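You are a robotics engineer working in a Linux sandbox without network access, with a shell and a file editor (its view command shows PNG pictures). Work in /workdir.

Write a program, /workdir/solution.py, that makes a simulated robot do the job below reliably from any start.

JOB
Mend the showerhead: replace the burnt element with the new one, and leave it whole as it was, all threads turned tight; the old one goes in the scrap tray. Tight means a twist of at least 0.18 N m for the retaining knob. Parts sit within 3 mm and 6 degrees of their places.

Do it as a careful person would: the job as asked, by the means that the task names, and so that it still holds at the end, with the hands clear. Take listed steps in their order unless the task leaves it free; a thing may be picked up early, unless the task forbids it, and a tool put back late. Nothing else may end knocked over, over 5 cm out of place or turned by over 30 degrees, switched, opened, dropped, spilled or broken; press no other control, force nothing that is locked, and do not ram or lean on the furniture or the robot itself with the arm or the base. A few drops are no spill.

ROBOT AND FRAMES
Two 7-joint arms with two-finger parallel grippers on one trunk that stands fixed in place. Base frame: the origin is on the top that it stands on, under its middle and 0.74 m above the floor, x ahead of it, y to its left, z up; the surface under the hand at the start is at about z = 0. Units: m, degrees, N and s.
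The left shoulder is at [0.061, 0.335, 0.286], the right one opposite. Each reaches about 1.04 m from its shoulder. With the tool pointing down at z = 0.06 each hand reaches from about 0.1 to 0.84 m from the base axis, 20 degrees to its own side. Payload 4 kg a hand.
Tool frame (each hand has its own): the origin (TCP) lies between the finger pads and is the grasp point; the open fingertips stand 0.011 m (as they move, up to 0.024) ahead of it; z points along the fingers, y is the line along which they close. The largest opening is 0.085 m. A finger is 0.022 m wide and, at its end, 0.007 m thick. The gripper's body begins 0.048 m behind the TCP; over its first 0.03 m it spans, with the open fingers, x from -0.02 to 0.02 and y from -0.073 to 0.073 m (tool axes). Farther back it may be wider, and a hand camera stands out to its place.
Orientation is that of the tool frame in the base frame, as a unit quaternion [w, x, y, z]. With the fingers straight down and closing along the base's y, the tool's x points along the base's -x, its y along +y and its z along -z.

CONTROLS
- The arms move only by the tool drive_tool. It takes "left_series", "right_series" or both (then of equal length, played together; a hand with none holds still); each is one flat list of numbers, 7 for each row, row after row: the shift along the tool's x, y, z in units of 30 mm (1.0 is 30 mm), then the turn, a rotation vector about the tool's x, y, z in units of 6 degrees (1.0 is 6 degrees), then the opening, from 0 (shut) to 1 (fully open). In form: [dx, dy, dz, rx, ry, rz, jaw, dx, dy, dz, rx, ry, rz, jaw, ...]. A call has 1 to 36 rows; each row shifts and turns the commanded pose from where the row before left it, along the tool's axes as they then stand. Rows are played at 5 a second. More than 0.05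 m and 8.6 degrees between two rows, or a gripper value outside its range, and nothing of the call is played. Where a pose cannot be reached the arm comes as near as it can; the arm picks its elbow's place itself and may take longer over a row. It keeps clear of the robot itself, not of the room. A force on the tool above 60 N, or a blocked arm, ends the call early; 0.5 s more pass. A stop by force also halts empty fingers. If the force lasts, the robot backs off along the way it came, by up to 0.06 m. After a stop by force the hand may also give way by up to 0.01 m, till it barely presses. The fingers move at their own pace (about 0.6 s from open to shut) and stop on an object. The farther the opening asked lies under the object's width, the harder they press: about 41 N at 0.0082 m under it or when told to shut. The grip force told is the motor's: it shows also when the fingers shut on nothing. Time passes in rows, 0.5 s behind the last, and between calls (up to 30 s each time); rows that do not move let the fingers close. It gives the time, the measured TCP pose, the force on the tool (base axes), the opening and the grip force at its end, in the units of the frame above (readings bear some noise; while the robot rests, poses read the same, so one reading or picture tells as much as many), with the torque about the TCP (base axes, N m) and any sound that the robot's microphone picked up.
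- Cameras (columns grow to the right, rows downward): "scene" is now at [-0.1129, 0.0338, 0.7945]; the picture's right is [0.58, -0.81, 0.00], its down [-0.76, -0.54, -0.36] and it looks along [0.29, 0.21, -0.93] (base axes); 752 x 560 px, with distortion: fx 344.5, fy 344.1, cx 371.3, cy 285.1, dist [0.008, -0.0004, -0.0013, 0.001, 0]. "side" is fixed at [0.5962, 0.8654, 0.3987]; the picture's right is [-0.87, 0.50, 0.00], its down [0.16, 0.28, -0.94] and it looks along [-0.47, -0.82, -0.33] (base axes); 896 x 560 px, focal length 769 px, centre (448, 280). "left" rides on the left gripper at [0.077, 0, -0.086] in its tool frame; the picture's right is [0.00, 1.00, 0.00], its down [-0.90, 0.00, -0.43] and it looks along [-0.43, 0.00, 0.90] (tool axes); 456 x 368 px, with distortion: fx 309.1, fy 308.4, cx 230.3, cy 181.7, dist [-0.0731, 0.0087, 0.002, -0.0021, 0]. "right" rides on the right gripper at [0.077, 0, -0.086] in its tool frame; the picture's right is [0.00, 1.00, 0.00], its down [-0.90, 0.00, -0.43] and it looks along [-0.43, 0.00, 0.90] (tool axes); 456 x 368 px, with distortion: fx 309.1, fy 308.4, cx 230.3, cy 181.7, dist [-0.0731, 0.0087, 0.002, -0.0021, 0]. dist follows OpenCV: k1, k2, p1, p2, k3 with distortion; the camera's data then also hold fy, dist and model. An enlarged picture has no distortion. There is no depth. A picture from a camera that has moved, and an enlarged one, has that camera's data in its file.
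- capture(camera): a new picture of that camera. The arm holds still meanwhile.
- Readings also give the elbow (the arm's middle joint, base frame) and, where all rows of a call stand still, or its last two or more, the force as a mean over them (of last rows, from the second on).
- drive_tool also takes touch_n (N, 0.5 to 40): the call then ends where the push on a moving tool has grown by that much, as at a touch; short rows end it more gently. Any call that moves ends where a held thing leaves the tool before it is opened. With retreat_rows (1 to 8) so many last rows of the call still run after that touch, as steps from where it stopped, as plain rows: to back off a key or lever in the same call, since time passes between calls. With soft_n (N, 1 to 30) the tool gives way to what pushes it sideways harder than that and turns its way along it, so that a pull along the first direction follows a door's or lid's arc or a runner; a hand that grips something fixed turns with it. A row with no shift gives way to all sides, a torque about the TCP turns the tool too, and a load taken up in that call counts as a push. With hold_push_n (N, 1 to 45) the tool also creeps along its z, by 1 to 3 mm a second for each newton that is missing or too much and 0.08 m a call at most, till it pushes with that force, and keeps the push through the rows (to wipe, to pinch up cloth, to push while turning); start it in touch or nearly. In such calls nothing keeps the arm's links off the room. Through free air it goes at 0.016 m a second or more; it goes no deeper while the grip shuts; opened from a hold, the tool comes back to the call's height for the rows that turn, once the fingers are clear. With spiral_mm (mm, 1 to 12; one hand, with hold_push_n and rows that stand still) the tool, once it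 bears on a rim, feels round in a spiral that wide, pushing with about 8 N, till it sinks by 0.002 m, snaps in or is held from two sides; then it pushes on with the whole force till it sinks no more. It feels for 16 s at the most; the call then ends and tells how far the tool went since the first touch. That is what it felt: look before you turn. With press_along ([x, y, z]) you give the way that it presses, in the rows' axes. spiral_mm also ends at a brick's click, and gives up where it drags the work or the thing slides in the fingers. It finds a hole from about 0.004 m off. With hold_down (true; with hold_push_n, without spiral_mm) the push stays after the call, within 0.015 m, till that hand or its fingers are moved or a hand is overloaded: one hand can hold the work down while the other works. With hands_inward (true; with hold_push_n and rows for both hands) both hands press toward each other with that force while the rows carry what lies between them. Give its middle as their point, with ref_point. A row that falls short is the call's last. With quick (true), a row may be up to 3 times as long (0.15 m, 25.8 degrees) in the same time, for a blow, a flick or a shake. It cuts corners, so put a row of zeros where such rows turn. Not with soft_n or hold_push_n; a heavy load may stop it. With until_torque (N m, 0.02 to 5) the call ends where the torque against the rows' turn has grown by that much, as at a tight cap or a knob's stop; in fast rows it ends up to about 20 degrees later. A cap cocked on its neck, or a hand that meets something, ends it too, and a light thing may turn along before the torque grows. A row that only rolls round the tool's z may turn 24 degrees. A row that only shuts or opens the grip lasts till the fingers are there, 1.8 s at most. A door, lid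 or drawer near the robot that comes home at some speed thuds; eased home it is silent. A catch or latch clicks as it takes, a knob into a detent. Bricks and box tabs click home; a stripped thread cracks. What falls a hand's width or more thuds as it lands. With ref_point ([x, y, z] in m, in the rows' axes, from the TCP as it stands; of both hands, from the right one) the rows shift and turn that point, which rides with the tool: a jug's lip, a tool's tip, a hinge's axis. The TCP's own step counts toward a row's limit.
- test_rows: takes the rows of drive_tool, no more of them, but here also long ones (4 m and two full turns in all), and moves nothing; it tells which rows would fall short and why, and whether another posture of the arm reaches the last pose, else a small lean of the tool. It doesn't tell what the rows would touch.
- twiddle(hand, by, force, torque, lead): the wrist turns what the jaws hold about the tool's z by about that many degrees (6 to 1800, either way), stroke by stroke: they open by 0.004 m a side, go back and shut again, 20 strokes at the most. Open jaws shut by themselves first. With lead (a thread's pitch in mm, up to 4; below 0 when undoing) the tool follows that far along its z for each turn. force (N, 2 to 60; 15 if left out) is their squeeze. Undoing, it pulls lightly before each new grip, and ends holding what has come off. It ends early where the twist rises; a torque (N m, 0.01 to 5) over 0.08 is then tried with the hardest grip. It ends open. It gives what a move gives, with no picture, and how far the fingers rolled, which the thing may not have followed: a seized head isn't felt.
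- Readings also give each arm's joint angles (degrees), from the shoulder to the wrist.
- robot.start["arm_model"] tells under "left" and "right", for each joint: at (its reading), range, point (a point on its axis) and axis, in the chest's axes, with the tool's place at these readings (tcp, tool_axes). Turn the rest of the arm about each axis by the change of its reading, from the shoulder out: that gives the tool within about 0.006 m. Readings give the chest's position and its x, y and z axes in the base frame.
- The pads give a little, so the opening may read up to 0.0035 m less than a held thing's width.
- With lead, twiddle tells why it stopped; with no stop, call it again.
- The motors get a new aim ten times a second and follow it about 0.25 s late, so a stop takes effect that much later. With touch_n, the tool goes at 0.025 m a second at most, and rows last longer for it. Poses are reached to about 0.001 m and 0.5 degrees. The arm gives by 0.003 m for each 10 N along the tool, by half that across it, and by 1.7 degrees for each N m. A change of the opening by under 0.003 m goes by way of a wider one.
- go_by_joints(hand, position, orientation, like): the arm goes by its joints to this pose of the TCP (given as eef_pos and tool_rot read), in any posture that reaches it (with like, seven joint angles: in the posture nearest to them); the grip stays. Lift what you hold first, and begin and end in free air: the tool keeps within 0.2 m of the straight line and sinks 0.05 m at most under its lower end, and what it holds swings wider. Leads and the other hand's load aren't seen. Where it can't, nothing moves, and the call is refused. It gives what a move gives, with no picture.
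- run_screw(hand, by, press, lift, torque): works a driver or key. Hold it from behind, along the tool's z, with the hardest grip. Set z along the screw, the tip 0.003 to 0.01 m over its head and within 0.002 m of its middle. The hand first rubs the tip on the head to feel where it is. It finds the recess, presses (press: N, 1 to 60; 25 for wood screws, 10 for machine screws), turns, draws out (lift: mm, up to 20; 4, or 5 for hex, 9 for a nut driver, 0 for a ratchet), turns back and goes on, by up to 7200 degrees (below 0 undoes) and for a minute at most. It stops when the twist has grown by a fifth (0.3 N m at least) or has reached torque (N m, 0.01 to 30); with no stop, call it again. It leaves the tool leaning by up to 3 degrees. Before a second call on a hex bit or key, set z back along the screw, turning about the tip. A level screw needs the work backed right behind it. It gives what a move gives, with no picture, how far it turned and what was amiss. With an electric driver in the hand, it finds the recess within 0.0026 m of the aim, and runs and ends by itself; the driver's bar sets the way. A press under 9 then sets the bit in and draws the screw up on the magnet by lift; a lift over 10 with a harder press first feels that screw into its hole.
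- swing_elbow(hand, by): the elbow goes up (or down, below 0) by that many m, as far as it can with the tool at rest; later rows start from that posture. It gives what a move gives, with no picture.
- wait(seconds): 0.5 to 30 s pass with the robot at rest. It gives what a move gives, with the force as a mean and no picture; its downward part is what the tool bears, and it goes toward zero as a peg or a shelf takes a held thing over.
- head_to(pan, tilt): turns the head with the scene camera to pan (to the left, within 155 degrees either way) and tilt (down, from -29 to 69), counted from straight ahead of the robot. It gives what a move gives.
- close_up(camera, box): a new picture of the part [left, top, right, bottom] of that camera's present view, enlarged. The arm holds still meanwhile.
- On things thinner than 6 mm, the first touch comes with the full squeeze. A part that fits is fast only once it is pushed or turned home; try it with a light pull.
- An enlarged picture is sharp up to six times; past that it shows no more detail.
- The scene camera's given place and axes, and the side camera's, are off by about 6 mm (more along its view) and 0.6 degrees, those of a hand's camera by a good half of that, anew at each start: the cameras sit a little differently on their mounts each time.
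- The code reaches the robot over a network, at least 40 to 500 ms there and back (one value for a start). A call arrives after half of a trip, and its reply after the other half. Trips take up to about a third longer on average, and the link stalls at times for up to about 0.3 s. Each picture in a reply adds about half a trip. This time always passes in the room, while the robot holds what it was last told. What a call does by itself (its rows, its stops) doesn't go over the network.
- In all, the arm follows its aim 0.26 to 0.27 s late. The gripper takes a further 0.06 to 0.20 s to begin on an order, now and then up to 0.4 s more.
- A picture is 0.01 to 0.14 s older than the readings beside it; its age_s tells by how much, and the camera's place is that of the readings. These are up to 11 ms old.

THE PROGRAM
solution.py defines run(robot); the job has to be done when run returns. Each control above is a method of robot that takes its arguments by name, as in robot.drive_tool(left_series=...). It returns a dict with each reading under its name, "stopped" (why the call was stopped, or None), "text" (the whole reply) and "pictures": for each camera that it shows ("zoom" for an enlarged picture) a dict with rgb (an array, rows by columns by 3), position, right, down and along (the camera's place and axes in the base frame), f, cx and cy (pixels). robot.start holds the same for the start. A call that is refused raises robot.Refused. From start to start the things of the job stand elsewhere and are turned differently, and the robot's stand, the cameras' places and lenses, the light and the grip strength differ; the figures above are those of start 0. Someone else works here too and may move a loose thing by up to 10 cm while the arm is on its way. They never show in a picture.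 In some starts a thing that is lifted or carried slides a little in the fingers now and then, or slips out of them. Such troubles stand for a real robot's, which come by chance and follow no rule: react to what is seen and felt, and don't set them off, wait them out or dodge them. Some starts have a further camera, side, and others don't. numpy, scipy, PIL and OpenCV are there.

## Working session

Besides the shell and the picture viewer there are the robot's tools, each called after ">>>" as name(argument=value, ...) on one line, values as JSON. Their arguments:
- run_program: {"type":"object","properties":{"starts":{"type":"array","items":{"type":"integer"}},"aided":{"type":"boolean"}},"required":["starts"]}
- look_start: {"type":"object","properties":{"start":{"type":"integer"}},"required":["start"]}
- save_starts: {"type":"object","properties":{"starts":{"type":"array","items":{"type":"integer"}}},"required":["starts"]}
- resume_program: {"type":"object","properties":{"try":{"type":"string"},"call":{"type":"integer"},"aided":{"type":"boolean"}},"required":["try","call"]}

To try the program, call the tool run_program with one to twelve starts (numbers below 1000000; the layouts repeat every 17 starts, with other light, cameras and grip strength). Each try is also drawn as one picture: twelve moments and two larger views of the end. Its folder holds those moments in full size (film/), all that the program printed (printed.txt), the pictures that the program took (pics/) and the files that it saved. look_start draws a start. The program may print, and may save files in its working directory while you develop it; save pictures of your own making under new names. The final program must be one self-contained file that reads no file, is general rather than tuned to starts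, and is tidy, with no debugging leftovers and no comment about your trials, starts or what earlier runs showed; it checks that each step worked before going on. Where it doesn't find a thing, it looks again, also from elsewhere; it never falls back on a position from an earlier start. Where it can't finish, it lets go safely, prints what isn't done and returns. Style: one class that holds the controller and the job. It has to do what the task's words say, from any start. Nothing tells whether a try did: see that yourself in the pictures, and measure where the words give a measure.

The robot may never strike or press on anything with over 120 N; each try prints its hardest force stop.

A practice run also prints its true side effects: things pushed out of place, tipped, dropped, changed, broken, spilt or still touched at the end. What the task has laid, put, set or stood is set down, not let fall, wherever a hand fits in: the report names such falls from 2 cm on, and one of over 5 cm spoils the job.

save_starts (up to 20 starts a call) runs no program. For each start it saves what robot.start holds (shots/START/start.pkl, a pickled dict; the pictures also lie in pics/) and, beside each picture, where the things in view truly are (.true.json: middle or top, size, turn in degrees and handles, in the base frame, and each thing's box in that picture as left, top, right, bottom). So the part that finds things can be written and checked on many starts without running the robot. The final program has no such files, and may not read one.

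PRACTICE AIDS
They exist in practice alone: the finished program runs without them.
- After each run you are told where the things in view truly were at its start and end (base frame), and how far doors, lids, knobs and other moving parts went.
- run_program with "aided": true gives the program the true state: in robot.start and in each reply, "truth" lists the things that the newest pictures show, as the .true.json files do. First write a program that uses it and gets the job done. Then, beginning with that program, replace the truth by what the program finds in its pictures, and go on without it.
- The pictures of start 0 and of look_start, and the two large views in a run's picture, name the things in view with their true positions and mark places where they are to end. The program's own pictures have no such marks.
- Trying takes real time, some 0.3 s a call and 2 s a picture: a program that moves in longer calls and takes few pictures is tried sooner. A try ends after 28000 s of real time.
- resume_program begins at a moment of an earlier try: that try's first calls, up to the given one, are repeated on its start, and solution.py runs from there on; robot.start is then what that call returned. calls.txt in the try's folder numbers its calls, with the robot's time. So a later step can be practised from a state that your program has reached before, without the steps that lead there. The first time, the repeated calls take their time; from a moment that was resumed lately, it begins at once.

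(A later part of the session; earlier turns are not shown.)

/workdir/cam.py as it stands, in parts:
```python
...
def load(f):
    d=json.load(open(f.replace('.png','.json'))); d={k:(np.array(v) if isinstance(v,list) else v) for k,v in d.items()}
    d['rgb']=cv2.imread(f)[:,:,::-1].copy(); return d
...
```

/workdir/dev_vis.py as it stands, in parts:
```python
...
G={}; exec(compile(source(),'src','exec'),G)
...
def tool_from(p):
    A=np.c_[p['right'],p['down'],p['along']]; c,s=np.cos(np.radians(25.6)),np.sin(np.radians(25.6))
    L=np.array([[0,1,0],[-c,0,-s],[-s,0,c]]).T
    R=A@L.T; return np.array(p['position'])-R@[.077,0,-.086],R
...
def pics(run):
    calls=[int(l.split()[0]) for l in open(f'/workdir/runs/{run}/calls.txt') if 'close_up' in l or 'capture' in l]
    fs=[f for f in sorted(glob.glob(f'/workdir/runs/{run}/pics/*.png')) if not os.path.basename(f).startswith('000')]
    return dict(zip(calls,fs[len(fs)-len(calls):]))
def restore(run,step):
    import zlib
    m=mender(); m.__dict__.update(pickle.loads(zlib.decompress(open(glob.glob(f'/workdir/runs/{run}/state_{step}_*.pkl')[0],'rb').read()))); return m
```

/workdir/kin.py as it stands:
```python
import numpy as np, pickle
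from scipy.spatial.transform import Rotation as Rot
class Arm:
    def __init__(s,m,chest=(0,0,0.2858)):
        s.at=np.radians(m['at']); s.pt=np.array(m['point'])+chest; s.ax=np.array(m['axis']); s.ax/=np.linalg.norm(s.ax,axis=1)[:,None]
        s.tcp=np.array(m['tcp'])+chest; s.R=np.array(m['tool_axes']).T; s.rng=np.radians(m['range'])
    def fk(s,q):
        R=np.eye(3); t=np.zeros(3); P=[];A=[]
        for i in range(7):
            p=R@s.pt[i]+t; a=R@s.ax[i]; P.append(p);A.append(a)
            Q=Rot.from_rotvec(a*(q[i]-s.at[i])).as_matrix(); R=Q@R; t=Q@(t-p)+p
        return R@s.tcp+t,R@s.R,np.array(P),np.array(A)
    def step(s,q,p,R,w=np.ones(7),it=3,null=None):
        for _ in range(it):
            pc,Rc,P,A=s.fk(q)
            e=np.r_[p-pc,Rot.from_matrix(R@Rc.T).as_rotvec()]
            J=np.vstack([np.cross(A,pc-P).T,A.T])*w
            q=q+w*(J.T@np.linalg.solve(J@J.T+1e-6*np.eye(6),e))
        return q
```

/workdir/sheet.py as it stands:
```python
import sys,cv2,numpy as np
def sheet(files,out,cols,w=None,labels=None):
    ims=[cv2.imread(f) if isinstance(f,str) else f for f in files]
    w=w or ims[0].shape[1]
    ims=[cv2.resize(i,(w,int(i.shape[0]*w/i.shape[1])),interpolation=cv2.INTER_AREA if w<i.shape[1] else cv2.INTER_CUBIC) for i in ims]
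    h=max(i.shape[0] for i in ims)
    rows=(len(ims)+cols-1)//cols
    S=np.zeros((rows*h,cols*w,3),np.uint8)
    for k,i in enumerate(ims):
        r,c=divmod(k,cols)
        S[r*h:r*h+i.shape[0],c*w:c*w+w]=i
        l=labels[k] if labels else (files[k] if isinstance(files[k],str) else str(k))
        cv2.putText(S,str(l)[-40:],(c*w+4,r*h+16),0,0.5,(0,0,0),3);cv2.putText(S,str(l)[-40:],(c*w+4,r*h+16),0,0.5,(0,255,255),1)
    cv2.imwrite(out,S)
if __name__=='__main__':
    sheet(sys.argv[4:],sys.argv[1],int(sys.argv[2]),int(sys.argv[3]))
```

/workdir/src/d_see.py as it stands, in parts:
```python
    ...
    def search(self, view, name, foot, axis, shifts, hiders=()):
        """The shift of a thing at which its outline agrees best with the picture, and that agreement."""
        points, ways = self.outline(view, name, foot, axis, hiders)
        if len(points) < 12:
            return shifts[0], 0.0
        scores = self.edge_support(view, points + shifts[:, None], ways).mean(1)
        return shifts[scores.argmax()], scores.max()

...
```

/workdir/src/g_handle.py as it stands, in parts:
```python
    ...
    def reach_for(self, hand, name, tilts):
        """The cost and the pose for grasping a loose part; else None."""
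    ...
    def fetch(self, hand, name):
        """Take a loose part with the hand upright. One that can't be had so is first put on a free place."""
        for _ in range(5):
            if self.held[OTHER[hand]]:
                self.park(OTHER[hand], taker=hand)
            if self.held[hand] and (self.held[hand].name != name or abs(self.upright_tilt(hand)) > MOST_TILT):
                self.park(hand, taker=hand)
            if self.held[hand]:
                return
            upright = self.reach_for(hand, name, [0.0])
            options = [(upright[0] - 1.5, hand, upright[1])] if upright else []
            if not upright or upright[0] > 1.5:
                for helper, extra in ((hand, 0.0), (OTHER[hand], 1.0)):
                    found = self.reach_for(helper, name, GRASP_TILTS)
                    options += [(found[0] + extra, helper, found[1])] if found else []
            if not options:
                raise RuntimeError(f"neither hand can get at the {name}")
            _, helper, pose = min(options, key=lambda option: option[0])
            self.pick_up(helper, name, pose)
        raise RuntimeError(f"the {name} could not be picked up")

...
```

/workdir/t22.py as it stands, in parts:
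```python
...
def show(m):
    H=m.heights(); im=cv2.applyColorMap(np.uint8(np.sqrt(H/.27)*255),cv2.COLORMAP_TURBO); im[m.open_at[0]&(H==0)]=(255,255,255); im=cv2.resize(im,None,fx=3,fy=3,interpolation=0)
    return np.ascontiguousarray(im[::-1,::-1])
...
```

>>> run_program(starts=[85,90])

```text
start 85: the program ran to its end; ended at 149 s after 72 calls; force stops 0; side effects: none; picture: runs/025_start85/film.png
truly, at the start (base frame, m): shower body middle [0.152, 0.166, 0.064], turned 133.0 degrees; spray rose middle [0.127, 0.192, 0.091], turned 133.0 degrees; new element middle [0.263, 0.438, 0.026], turned -4.0 degrees; retaining knob middle [0.127, 0.192, 0.125], turned 133.0 degrees; shower scrap top [0.237, -0.074, 0.004], turned -88.0 degrees; leaflet middle [0.598, 0.156, 0.133], turned -89.0 degrees; small orange t-shirt middle [0.429, 0.48, 0.023]; scrap tray middle [0.237, -0.074, 0.011], turned -88.0 degrees; spares tray middle [0.245, 0.416, 0.011], turned -103.0 degrees; red plug middle [0.348, 0.595, 0.006], turned 55.0 degrees; small yellow t-shirt middle [0.424, -0.203, 0.021]; red plug middle [0.348, 0.633, 0.006], turned -84.0 degrees; red lead middle [0.463, 0.614, 0.002]; black plug middle [0.398, 0.653, 0.006], turned -75.0 degrees; black plug middle [0.398, 0.691, 0.006], turned -70.0 degrees; black lead middle [0.512, 0.672, 0.002]
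truly, at the end (base frame, m): shower body middle [0.152, 0.166, 0.064], turned 133.0 degrees; spray rose middle [0.127, 0.192, 0.091], turned 133.0 degrees; new element middle [0.263, 0.438, 0.026], turned -4.0 degrees; retaining knob middle [0.127, 0.192, 0.125], turned 133.0 degrees; shower scrap top [0.237, -0.074, 0.004], turned -88.0 degrees; red plug middle [0.348, 0.595, 0.006], turned 55.0 degrees; small orange t-shirt middle [0.429, 0.48, 0.023]; red plug middle [0.348, 0.633, 0.006], turned -84.0 degrees; black plug middle [0.398, 0.653, 0.006], turned -75.0 degrees; white plug middle [0.348, -0.45, 0.006], turned 89.0 degrees; blue plug middle [0.398, -0.431, 0.006], turned 86.0 degrees; black plug middle [0.398, 0.691, 0.006], turned -70.0 degrees; red lead middle [0.463, 0.614, 0.002]; yellow plug middle [0.348, 0.711, 0.006], turned 69.0 degrees; spares tray middle [0.245, 0.416, 0.011], turned -103.0 degrees; blue plug middle [0.398, -0.393, 0.006], turned -75.0 degrees

start 90: the program ran to its end; ended at 149 s after 72 calls; force stops 0; side effects: none; picture: runs/025_start90/film.png
truly, at the start (base frame, m): shower body middle [0.15, 0.158, 0.064], turned 157.0 degrees; spray rose middle [0.117, 0.172, 0.091], turned 157.0 degrees; new element middle [0.266, 0.512, 0.022], turned -116.0 degrees; retaining knob middle [0.117, 0.172, 0.125], turned 157.0 degrees; shower scrap top [0.245, -0.078, 0.004], turned -91.0 degrees; small orange t-shirt middle [0.429, 0.48, 0.023]; red lead middle [0.463, 0.614, 0.002]; black plug middle [0.398, 0.653, 0.006], turned -75.0 degrees; red plug middle [0.348, 0.595, 0.006], turned 55.0 degrees; black lead middle [0.512, 0.672, 0.002]; red plug middle [0.348, 0.633, 0.006], turned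 -84.0 degrees; black plug middle [0.398, 0.691, 0.006], turned -70.0 degrees; leaflet middle [0.655, 0.089, 0.133], turned -90.0 degrees; scrap tray middle [0.245, -0.078, 0.011], turned -91.0 degrees; yellow lead middle [0.462, 0.73, 0.002]; yellow plug middle [0.348, 0.711, 0.006], turned 69.0 degrees
truly, at the end (base frame, m): shower body middle [0.15, 0.158, 0.064], turned 157.0 degrees; spray rose middle [0.117, 0.172, 0.091], turned 157.0 degrees; new element middle [0.266, 0.512, 0.022], turned -116.0 degrees; retaining knob middle [0.117, 0.172, 0.125], turned 157.0 degrees; shower scrap top [0.245, -0.078, 0.004], turned -91.0 degrees; red plug middle [0.348, 0.595, 0.006], turned 55.0 degrees; small orange t-shirt middle [0.429, 0.48, 0.023]; red plug middle [0.348, 0.633, 0.006], turned -84.0 degrees; black plug middle [0.398, 0.653, 0.006], turned -75.0 degrees; white plug middle [0.348, -0.45, 0.006], turned 89.0 degrees; blue plug middle [0.398, -0.431, 0.006], turned 86.0 degrees; black plug middle [0.398, 0.691, 0.006], turned -70.0 degrees; red lead middle [0.463, 0.614, 0.002]; yellow plug middle [0.348, 0.711, 0.006], turned 69.0 degrees; blue plug middle [0.398, -0.393, 0.006], turned -75.0 degrees; green plug middle [0.348, -0.373, 0.006], turned -79.0 degrees
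```

```bash
cd /workdir; cat runs/025_start*/log.txt
```

```text
J left [-0.1   0.6   0.3   0.07  0.15  0.13] then [-0.15  0.12 -0.1   0.07  0.15  0.02] sd [0.23 0.23 0.43 0.   0.   0.06]
time: 10.4
left_eef_pos: [0.3399, 0.5606, 0.3003]
left_tool_rot: [-0.001, 0.939, 0.343, -0.001]
left_force: [0.0, 0.7, 0.1]
left_ft_torque: [-0.02, -0.01, -0.02]
left_width: 0.0852
left_gripper_force: 0.1
left_joint angles: [-38.1, 8.5, 1.9, 98.5, -0.2, 73.1, -0.1]
left_elbow: [0.105, 0.3732, 0.7022]
right_eef_pos: [0.3722, 0.0548, 0.3595]
right_tool_rot: [0.0, 0.0, 1.0, 0.001]
right_force: [-0.2, -0.3, 0.0]
right_ft_torque: [0.0, 0.02, -0.01]
right_width: 0.0852
right_gripper_force: 0.1
right_joint angles: [51.4, 25.5, 1.2, 63.9, -0.6, 90.6, 129.6]
right_elbow: [0.1765, -0.1953, 0.6672]
chest position: [0.0001, 0.0001, 0.2857]
chest axes: [[1.0, 0.0, 0.0], [0.0, 1.0, 0.0], [0.0, 0.0, 1.0]]
J right [-0.2   0.    0.1   0.11 -0.04  0.23] then [-0.23  0.35  0.15  0.11 -0.04  0.23] sd [0.16 0.15 0.45 0.   0.   0.  ]
J left [ 0.2  -0.2  -0.2  -0.11 -0.02  0.04] then [-0.1  -0.05  0.2  -0.11 -0.02  0.04] sd [0.1  0.15 0.16 0.   0.   0.  ]
J left [ 0.    0.4  -0.1  -0.15  0.07 -0.12] then [ 0.05 -0.15  0.08 -0.04  0.11 -0.23] sd [0.05 0.05 0.39 0.   0.   0.  ]
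J left [-0.1  -0.6  -0.4  -0.11  0.03 -0.02] then [ 0.2   0.23  0.05 -0.11  0.03 -0.02] sd [0.3  0.4  0.05 0.   0.   0.  ]
J left [ 0.1   0.5   0.   -0.07 -0.15 -0.23] then [ 0.12 -0.3  -0.15  0.04 -0.11 -0.27] sd [0.11 0.12 0.56 0.   0.   0.  ]
J right [-0.2   0.2   0.    0.09  0.13  0.04] then [-0.15  0.05  0.27  0.09  0.13  0.04] sd [0.3  0.71 0.18 0.   0.   0.  ]
J right [-0.3   0.   -0.4   0.32 -0.12  0.23] then [ 0.05 -0.15  0.13  0.22 -0.08  0.23] sd [0.35 0.35 0.04 0.   0.   0.  ]
J right [-0.3   0.   -0.1  -0.17 -0.19 -0.13] then [-0.13 -0.15  0.35 -0.06 -0.13 -0.13] sd [0.34 0.23 0.39 0.06 0.04 0.  ]
J right [-0.3   0.3   0.1   0.04  0.11  0.23] then [ 0.07 -0.02  0.05 -0.    0.    0.23] sd [0.18 0.04 0.15 0.   0.   0.  ]
J left [-0.4  -0.5  -0.3  -0.04  0.11  0.24] then [-0.08 -0.28 -0.1  -0.04  0.11  0.24] sd [0.15 0.04 0.34 0.   0.   0.  ]
time: 9.6
left_eef_pos: [0.3396, 0.5595, 0.2997]
left_tool_rot: [0.0, 0.939, 0.344, -0.001]
left_force: [0.7, -1.0, 0.5]
left_ft_torque: [-0.02, -0.01, 0.01]
left_width: 0.0854
left_gripper_force: 0.0
left_joint angles: [-38.6, 8.4, 1.1, 98.8, -0.1, 72.9, -0.5]
left_elbow: [0.1063, 0.3709, 0.7015]
right_eef_pos: [0.3736, 0.0433, 0.3598]
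right_tool_rot: [0.0, 0.0, 1.0, 0.001]
right_force: [-0.1, 0.0, 0.5]
right_ft_torque: [-0.01, 0.03, -0.02]
right_width: 0.0853
right_gripper_force: 0.1
right_joint angles: [50.8, 24.2, 1.8, 65.8, -0.7, 89.9, 130.8]
right_elbow: [0.173, -0.199, 0.6703]
chest position: [0.0001, -0.0, 0.2858]
chest axes: [[1.0, 0.0, 0.0], [0.0, 1.0, 0.0], [0.0, 0.0, 1.0]]
J right [-0.1  -0.2   0.    0.04  0.11 -0.13] then [-0.23  0.08  0.13  0.04  0.11  0.01] sd [0.04 0.04 0.3  0.   0.   0.  ]
J left [-0.5  -0.2   0.1   0.02 -0.11  0.15] then [-0.2   0.    0.2  -0.   -0.    0.28] sd [0. 0. 0. 0. 0. 0.]
J left [-0.5   0.    0.   -0.18 -0.19 -0.01] then [-0.33  0.17  0.2  -0.18 -0.19 -0.01] sd [0.04 0.13 0.33 0.   0.   0.  ]
J left [-0.1  -0.7   0.    0.28  0.16  0.2 ] then [-0.1  -0.1   0.48  0.28  0.16  0.2 ] sd [0.   0.   0.04 0.   0.   0.  ]
J left [-0.3   0.    0.   -0.   -0.    0.13] then [-0.3   0.    0.4  -0.   -0.    0.13] sd [0. 0. 0. 0. 0. 0.]
J right [-0.8  -0.1  -0.2  -0.07 -0.25 -0.3 ] then [ 0.1   0.03  0.12 -0.21 -0.15  0.17] sd [0.4  0.18 0.43 0.   0.   0.  ]
J right [ 0.3  -0.2   0.   -0.23 -0.28  0.01] then [ 0.07  0.05  0.05 -0.22 -0.26  0.12] sd [0.08 0.09 0.5  0.02 0.05 0.  ]
J right [-0.2   0.    0.4  -0.06 -0.22 -0.02] then [ 0.07 -0.1   0.45 -0.08 -0.19 -0.13] sd [0.04 0.   0.05 0.04 0.06 0.  ]
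J right [-0.5  -0.3  -0.6   0.12  0.32  0.12] then [-0.2  -0.15  0.27  0.08  0.22  0.12] sd [0.   0.15 0.41 0.   0.   0.  ]
```

```bash
cd /workdir; cat > t29.py <<'E'
from dev_vis import *
from sheet import sheet
from t22 import show
import sys
P=pics('024_start91'); m=restore('024_start91',6)
ims=[cv2.imread(P[c]) for c in (163,164,166,168)]+[show(m)]
for c in (163,164,166,168):
    t,R=tool_from(json.load(open(P[c].replace('.png','.json')))); print(c,t,R[:,2])
print(m.arms['left'].base, m.reach_for('left','new element',[0.]), m.reach_for('left','new element',G['GRASP_TILTS']), m.reach_for('right','new element',G['GRASP_TILTS']))
sheet(ims,'v/a.png',3,480)
E
python t29.py; grep -h " held " runs/02[24]_start*/log.txt runs/019*/log.txt runs/017*/log.txt 2>/dev/null | python -c "
import sys,re
g={'knob':27,'rose':63,'strainer':29,'chamber':58,'burnt element':54,'new element':54}
n=0
for l in sys.stdin:
    m=re.search(r'held ([a-z ]+) \[(.*?)\] (\S+)',l); f=[float(x) for x in m[2].split()]; n+=1
    if abs(float(m[3]))<12 and f[2]-g[m[1]]>2.5: print(m[1],f,m[3],end='; ')
print(n)"
```

```text
163 [0.0635 0.2368 0.2012] [-0.0808  0.6321 -0.7707]
164 [0.0635 0.2369 0.2012] [-0.0808  0.6321 -0.7707]
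166 [0.0639 0.2402 0.3308] [ 0.0028 -0.003  -1.    ]
168 [0.061  0.2387 0.1992] [-0.0457  0.6395 -0.7674]
[0.06   0.3301] None (3.5184814803922273, array([  0.0633,   0.2415,   0.0468,  97.1084, -40.    ])) None
knob [-1.2, 0.4, 29.8] -0.0; Traceback (most recent call last):
  File "<string>", line 6, in <module>
    m=re.search(r'held ([a-z ]+) \[(.*?)\] (\S+)',l); f=[float(x) for x in m[2].split()]; n+=1
                                                                           ~^^^
TypeError: 'NoneType' object is not subscriptable
```

View /workdir/v/a.png

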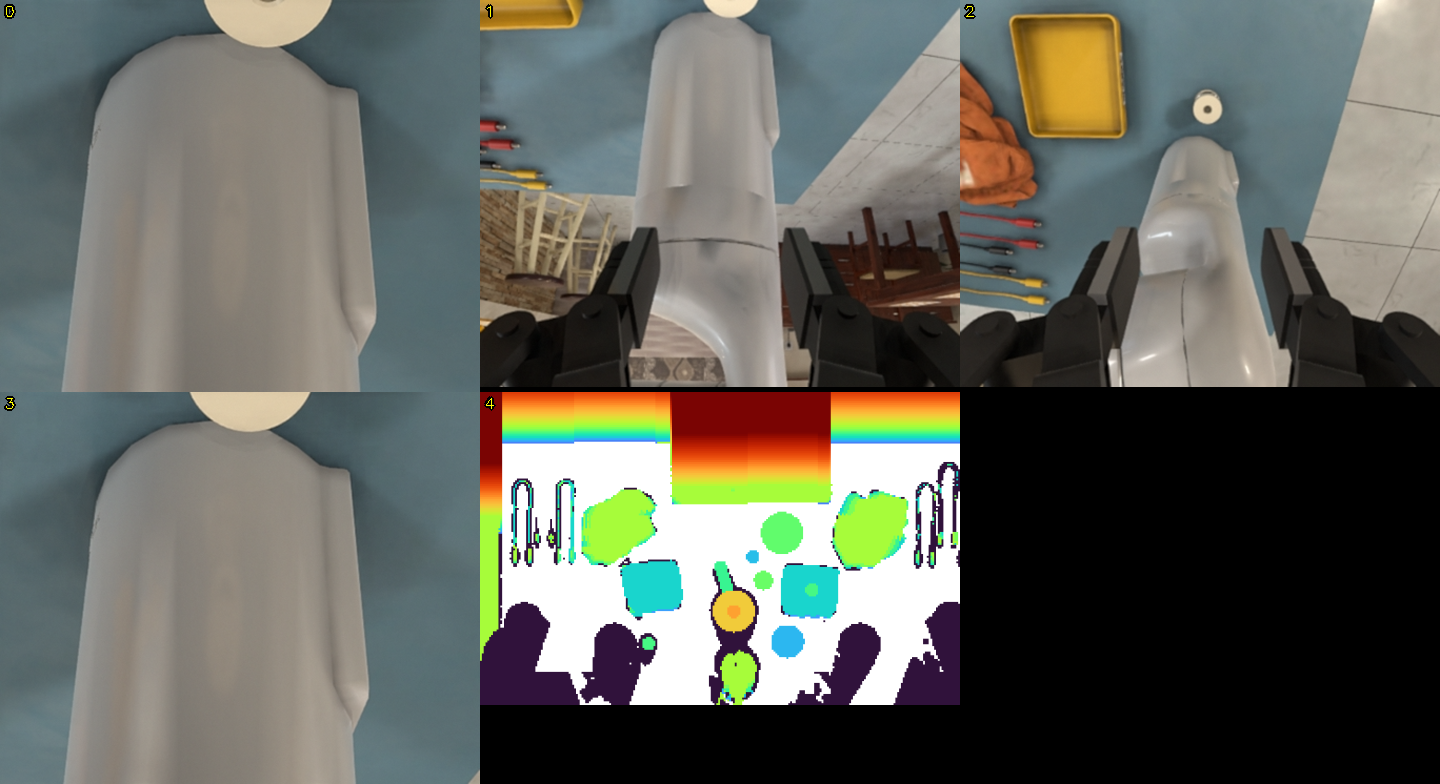

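```bash
cd /workdir; grep -h " held " runs/024_start*/log.txt runs/019*/log.txt runs/017*/log.txt 2>/dev/null | python -c "
import sys,re
g={'knob':27,'rose':63,'strainer':29,'chamber':58,'burnt element':54,'new element':54}
n=0
for l in sys.stdin:
    m=re.search(r'held ([a-z ]+) \[(.*?)\] (\S+)',l)
    if not m or m[1] not in g: continue
    f=[float(x) for x in m[2].split()]; n+=1
    if abs(float(m[3]))<12 and f[2]-g[m[1]]>2.5: print(m[1],f,m[3],end='; ')
print(n)"; cat mock.py; cat sim2.py; sed -n '/STEP 5/,/STEP 6/p' runs/024_start82/log.txt | cut -c1-170
```

```text
knob [-1.2, 0.4, 29.8] -0.0; knob [-1.0, 0.4, 31.6] 0.0; burnt element [-0.2, 0.6, 64.1] 0.0; new element [1.0, 0.3, 59.2] 0.0; burnt element [0.2, -0.1, 57.7] -0.0; new element [1.1, 0.7, 60.5] -0.0; rose [3.3, 0.4, 66.8] 0.0; rose [2.9, 0.3, 67.7] -0.0; burnt element [-9.7, 1.0, 62.8] 4.4; burnt element [-7.3, 1.2, 59.5] 4.4; knob [-0.3, 0.1, 30.3] 0.0; strainer [-1.3, -0.4, 33.4] 0.0; rose [0.9, 0.4, 65.9] -0.0; new element [-1.6, -0.1, 59.1] 0.0; new element [1.3, 0.1, 56.9] -2.0; knob [0.9, 1.2, 30.6] -3.6; knob [1.3, 0.8, 33.7] -3.6; knob [0.9, 0.2, 36.5] -3.6; 384
# dev: kinematic stand-in for the robot (no pictures, no contact)
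import numpy as np,pickle
from kin import Arm
from scipy.spatial.transform import Rotation as Rot
class Refused(Exception): pass
class Mock:
    Refused=Refused
    def __init__(s,n):
        s.start=pickle.load(open(f'/workdir/shots/{n}/start.pkl','rb')); st=s.start; s.t=0; s.calls=0
        s.arm={h:Arm(st['arm_model'][h],st['chest position']) for h in('left','right')}
        s.q={h:np.radians(st[h+'_joint angles']) for h in s.arm}; s.cmd={h:s.arm[h].fk(s.q[h])[:2] for h in s.arm}; s.w={h:.085 for h in s.arm}
        s.cam={h:(s.cmd[h][1].T@(np.array(st['pictures'][h]['position'])-s.cmd[h][0]),s.cmd[h][1].T@np.c_[st['pictures'][h]['right'],st['pictures'][h]['down'],st['pictures'][h]['along']]) for h in s.arm}
        s.F={h:np.zeros(3) for h in s.arm}; s.T={h:np.zeros(3) for h in s.arm}
    def reply(s,stopped=None,text=''):
        s.calls+=1; r=dict(stopped=stopped,text=text,time=s.t,pictures={})
        for h in s.arm:
            p,R=s.arm[h].fk(s.q[h])[:2]; q=Rot.from_matrix(R).as_quat()
            r.update({h+'_eef_pos':p.round(4).tolist(),h+'_tool_rot':[q[3],*q[:3]],h+'_width':s.w[h],h+'_joint angles':np.degrees(s.q[h]).tolist(),h+'_force':s.F[h].tolist(),h+'_ft_torque':s.T[h].tolist(),h+'_gripper_force':0})
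        return r
    def row(s,h,row,kw): s.w[h]=row[6]*.085
    def drive_tool(s,left_series=None,right_series=None,**kw):
        for h,ser in(('left',left_series),('right',right_series)):
            if ser is None: continue
            rows=np.array(ser).reshape(-1,7); assert 1<=len(rows)<=36,len(rows)
            for r in rows:
                d,a=np.linalg.norm(r[:3])*.03,np.linalg.norm(r[3:6])*6
                assert d<=.05 and 0<=r[6]<=1,r
                assert a<=8.6 or (a<=24 and d<6e-5 and np.hypot(r[3],r[4])<1e-3),r
            s.t+=.6
            for k,r in enumerate(rows):
                p,R=s.cmd[h]; s.cmd[h]=(p+R@r[:3]*.03,R@Rot.from_rotvec(np.radians(r[3:6]*6)).as_matrix())
                s.t+=max(.2,np.linalg.norm(r[:3])*.03/.025 if 'touch_n' in kw else 0)
                stop=s.row(h,r,kw)
                s.q[h]=s.arm[h].step(s.q[h],*s.cmd[h])
                lo,hi=s.arm[h].rng.T; assert np.all((s.q[h]>lo)&(s.q[h]<hi)),(h,np.degrees(s.q[h]))
                if stop: return s.reply(stop)
        return s.reply()
    def test_rows(s,**kw): return s.reply(text='every row is in reach')
    def go_by_joints(s,hand,position,orientation,like):
        R=Rot.from_quat([*orientation[1:],orientation[0]]).as_matrix(); q=s.arm[hand].step(np.radians(like),np.array(position),R)
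        assert abs(q-np.radians(like)).max()<.02
        s.t+=.6+np.degrees(abs(q-s.q[hand]).max())/20; s.q[hand]=q; s.cmd[hand]=(np.array(position),R); return s.reply()
    def pic(s,h):
        p,R=s.cmd[h]; d=dict(s.start['pictures'][h]); A=R@s.cam[h][1]; d.update(position=p+R@s.cam[h][0],right=A[:,0],down=A[:,1],along=A[:,2]); s.t+=.15; return d
    def capture(s,camera): r=s.reply(); r['pictures']={camera:s.pic(camera)}; return r
    def close_up(s,camera,box):
        assert 0<=box[0]<box[2]<=456 and 0<=box[1]<box[3]<=368,box
        r=s.reply(); r['pictures']={'zoom':s.pic(camera)}; return r
# dev: whole flow on the mock with one thing moved at random before a step
from sim import *
import io,contextlib
from scipy import ndimage
def free(m,w,name,p,pipe=None):
    P=m.map_points(); H=m.MAP['ground']; solid=(H>0.0)&~m.in_tray if name=='new element' and False else H>0
    for n,f in w.part.items():
        if n!=name and np.linalg.norm(f[:2]-w.rod)>.01 and f[2]<.01: solid=solid|(np.linalg.norm(P-f[:2],axis=-1)<PARTS[n].radius)
    for a in m.arms.values(): solid=solid|(np.linalg.norm(P-a.base,axis=-1)<.055)
    solid=solid|(np.linalg.norm(P,axis=-1)<.06)|(P[...,0]<-.01)
    def body(rod,pipe):
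        o=P-rod; al=np.clip(o@m.heading(pipe),0,.127)
        return (np.linalg.norm(o,axis=-1)<.06)|(np.linalg.norm(o-al[...,None]*m.heading(pipe),axis=-1)<.02)
    if name=='body': return not (solid&body(p,pipe)).any()
    solid=solid|body(w.rod,w.pipe)
    return not (solid&(np.linalg.norm(P-p,axis=-1)<PARTS[name].radius+.005)).any()
def trial(seed,kind):
    rng=np.random.default_rng(seed); n=int(rng.integers(17,41))
    w=World(n%17); m=Stub(w); m.log=[]; w.m=m; w.gap=(1,); M=pickle.load(open(f'v/map{n}.pkl','rb'))
    m.MAP=M; m.TR=M['tray']; w.setup(M['rod'].copy(),M['pipe'],M['loose']['new element'].copy())
    if kind=='body': step,name=int(rng.choice([1,2,3,4,5,5,6,8,10])),'body'
    else: step=int(rng.integers(6,11)); name=['new element','chamber','strainer','rose','knob'][step-6]
    do=m.do_step; count=[0]; info=['']
    def do_step(a):
        if count[0]==step:
            if m.worker is None: m.choose_worker()
            for _ in range(200):
                d=rng.uniform(.04,.1)*m.heading(rng.uniform(0,360)); pipe=w.pipe+rng.uniform(-15,15)
                if name=='body' and free(m,w,name,w.rod+d,pipe):
                    for f in w.part.values():
                        if np.linalg.norm(f[:2]-w.rod)<.005: f[:2]+=d
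                    w.rod=w.rod+d; w.pipe=pipe; info[0]=f'{w.rod.round(3)} {pipe:.0f}'; break
                if name!='body' and free(m,w,name,w.part[name][:2]+d): w.part[name][:2]+=d; w.part[name][2]=0; info[0]=f'{w.part[name].round(3)}'; break
        count[0]+=1; return do(a)
    m.do_step=do_step; out=io.StringIO()
    try:
        with contextlib.redirect_stdout(out): m.mend()
    except Exception as e: out.write('CRASH '+repr(e)+'\n')
    L=out.getvalue().strip().split('\n'); print(seed,'map',n,name,'step',step,info[0],m.worker,round(w.t),w.gap[0],'OK' if 'mended' in L[-1] else 'FAIL',*sorted(set(L[:-1])),L[-1][:50] if 'mended' not in L[-1] else '',flush=True)
    return m,w
if __name__=='__main__':
    for s in sys.argv[2:]: trial(int(s),sys.argv[1])
129  330.1 STEP 5 move the burnt element to the scrap tray right
133  334.6  see body [188.2  44.8   0.1] moved [-1.4 -1.2  0.1] 0.88 172 
135  337.0  see body [188.7  45.2  -0.1] moved [ 0.5  0.3 -0.1] 0.94 172 
135  337.0  plan right (4.25, 0.1, 36.0, 207, array([ 87., 327.]))
139  345.7  see body [188.4  45.    0. ] moved [-0.2 -0.2  0. ] 0.94 172 
143  351.7  see body [188.6  45.   -0. ] moved [ 0.1  0.  -0. ] 0.94 172 
146  359.2  grasp right burnt element [207.3   0. ] [-0.1 -0.  53.4] 0.0314 [-0.6, 0.9, 0.5]
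147  361.2 HEARD ['heard: pop']
148  364.4 STOP time: 364.4
left_eef_pos: [0.2606, -0.0005, 0.0294]
left_tool_rot: [-0.087, 0.914, -0.263, -0.298]
left_force: [0.9, -0.6, -1.4]
left_ft_torque: [0.16, 0.01, -0.04]
left_width: 0.0248
left_gripper_force: 32.7
left_joint angles: [29.6, 64.3, -39.7, 81.8, 19.4, 77.5, -38.9]
left_elbow: [0.3906, 0.1531, 0.4732]
right_eef_pos: [0.188, 0.0446, 0.1909]
right_tool_rot: [-0.003, 0.972, 0.237, 0.003]
right_force: [0.1, 0.1, 0.0]
right_ft_torque: [0.01, 0.0, -0.02]
right_width: 0.0
right_gripper_force: 26.7
right_joint angles: [72.4, 19.1, 1.8, 106.5, -0.7, 54.0, -42.9]
right_elbow: [0.1039, -0.1989, 0.
148  364.4 LOST right burnt element 0.0 time: 364.4
left_eef_pos: [0.2606, -0.0005, 0.0294]
left_tool_rot: [-0.087, 0.914, -0.263, -0.298]
left_force: [0.9, -0.6, -1.4]
left_ft_torque: [0.16, 0.01, -0.04]
left_width: 0.0248
left_gripper_force: 32.7
left_joint angles: [29.6, 64.3, -39.7, 81.8, 19.4, 77.5, -38.9]
left_elbow: [0.3906, 0.1531
148  364.4 TROUBLE the right arm was stopped: stopped in row 12 (right hand): the held thing left the tool; the commanded pose is now the measured one
149  365.6  letgo burnt element [188.2  44.9 137.5]
161  382.9  see body [187.4  43.6   0.1] moved [-1.2 -1.4  0.1] 0.88 172 
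163  385.3  see body [188.   44.   -0.1] moved [ 0.6  0.4 -0.1] 0.94 172 
163  385.3  plan right (4.25, 0.1, 36.0, 207, array([ 87., 327.]))
167  393.9  see body [188.   43.8  -0.1] moved [ 0.  -0.2 -0.1] 0.93 172 
171  399.6  see body [187.9  43.9  -0. ] moved [-0.1  0.1 -0. ] 0.94 172 
174  407.2  grasp right burnt element [207.3   0. ] [-0.1 -0.  53.9] 0.0317 [1.1, 1.3, -0.1]
187  432.1  held burnt element [ 0.2  0.4 53. ] -0.0 
189  437.9  lower [ 217.5 -215.    59.1] [211.3 -10. ] -0.4 [0.2, 0.4, 0.7]
190  439.4  letgo burnt element [ 210.7 -219.3    6.4]
192  441.4 STEP 6 put on the new element right
```

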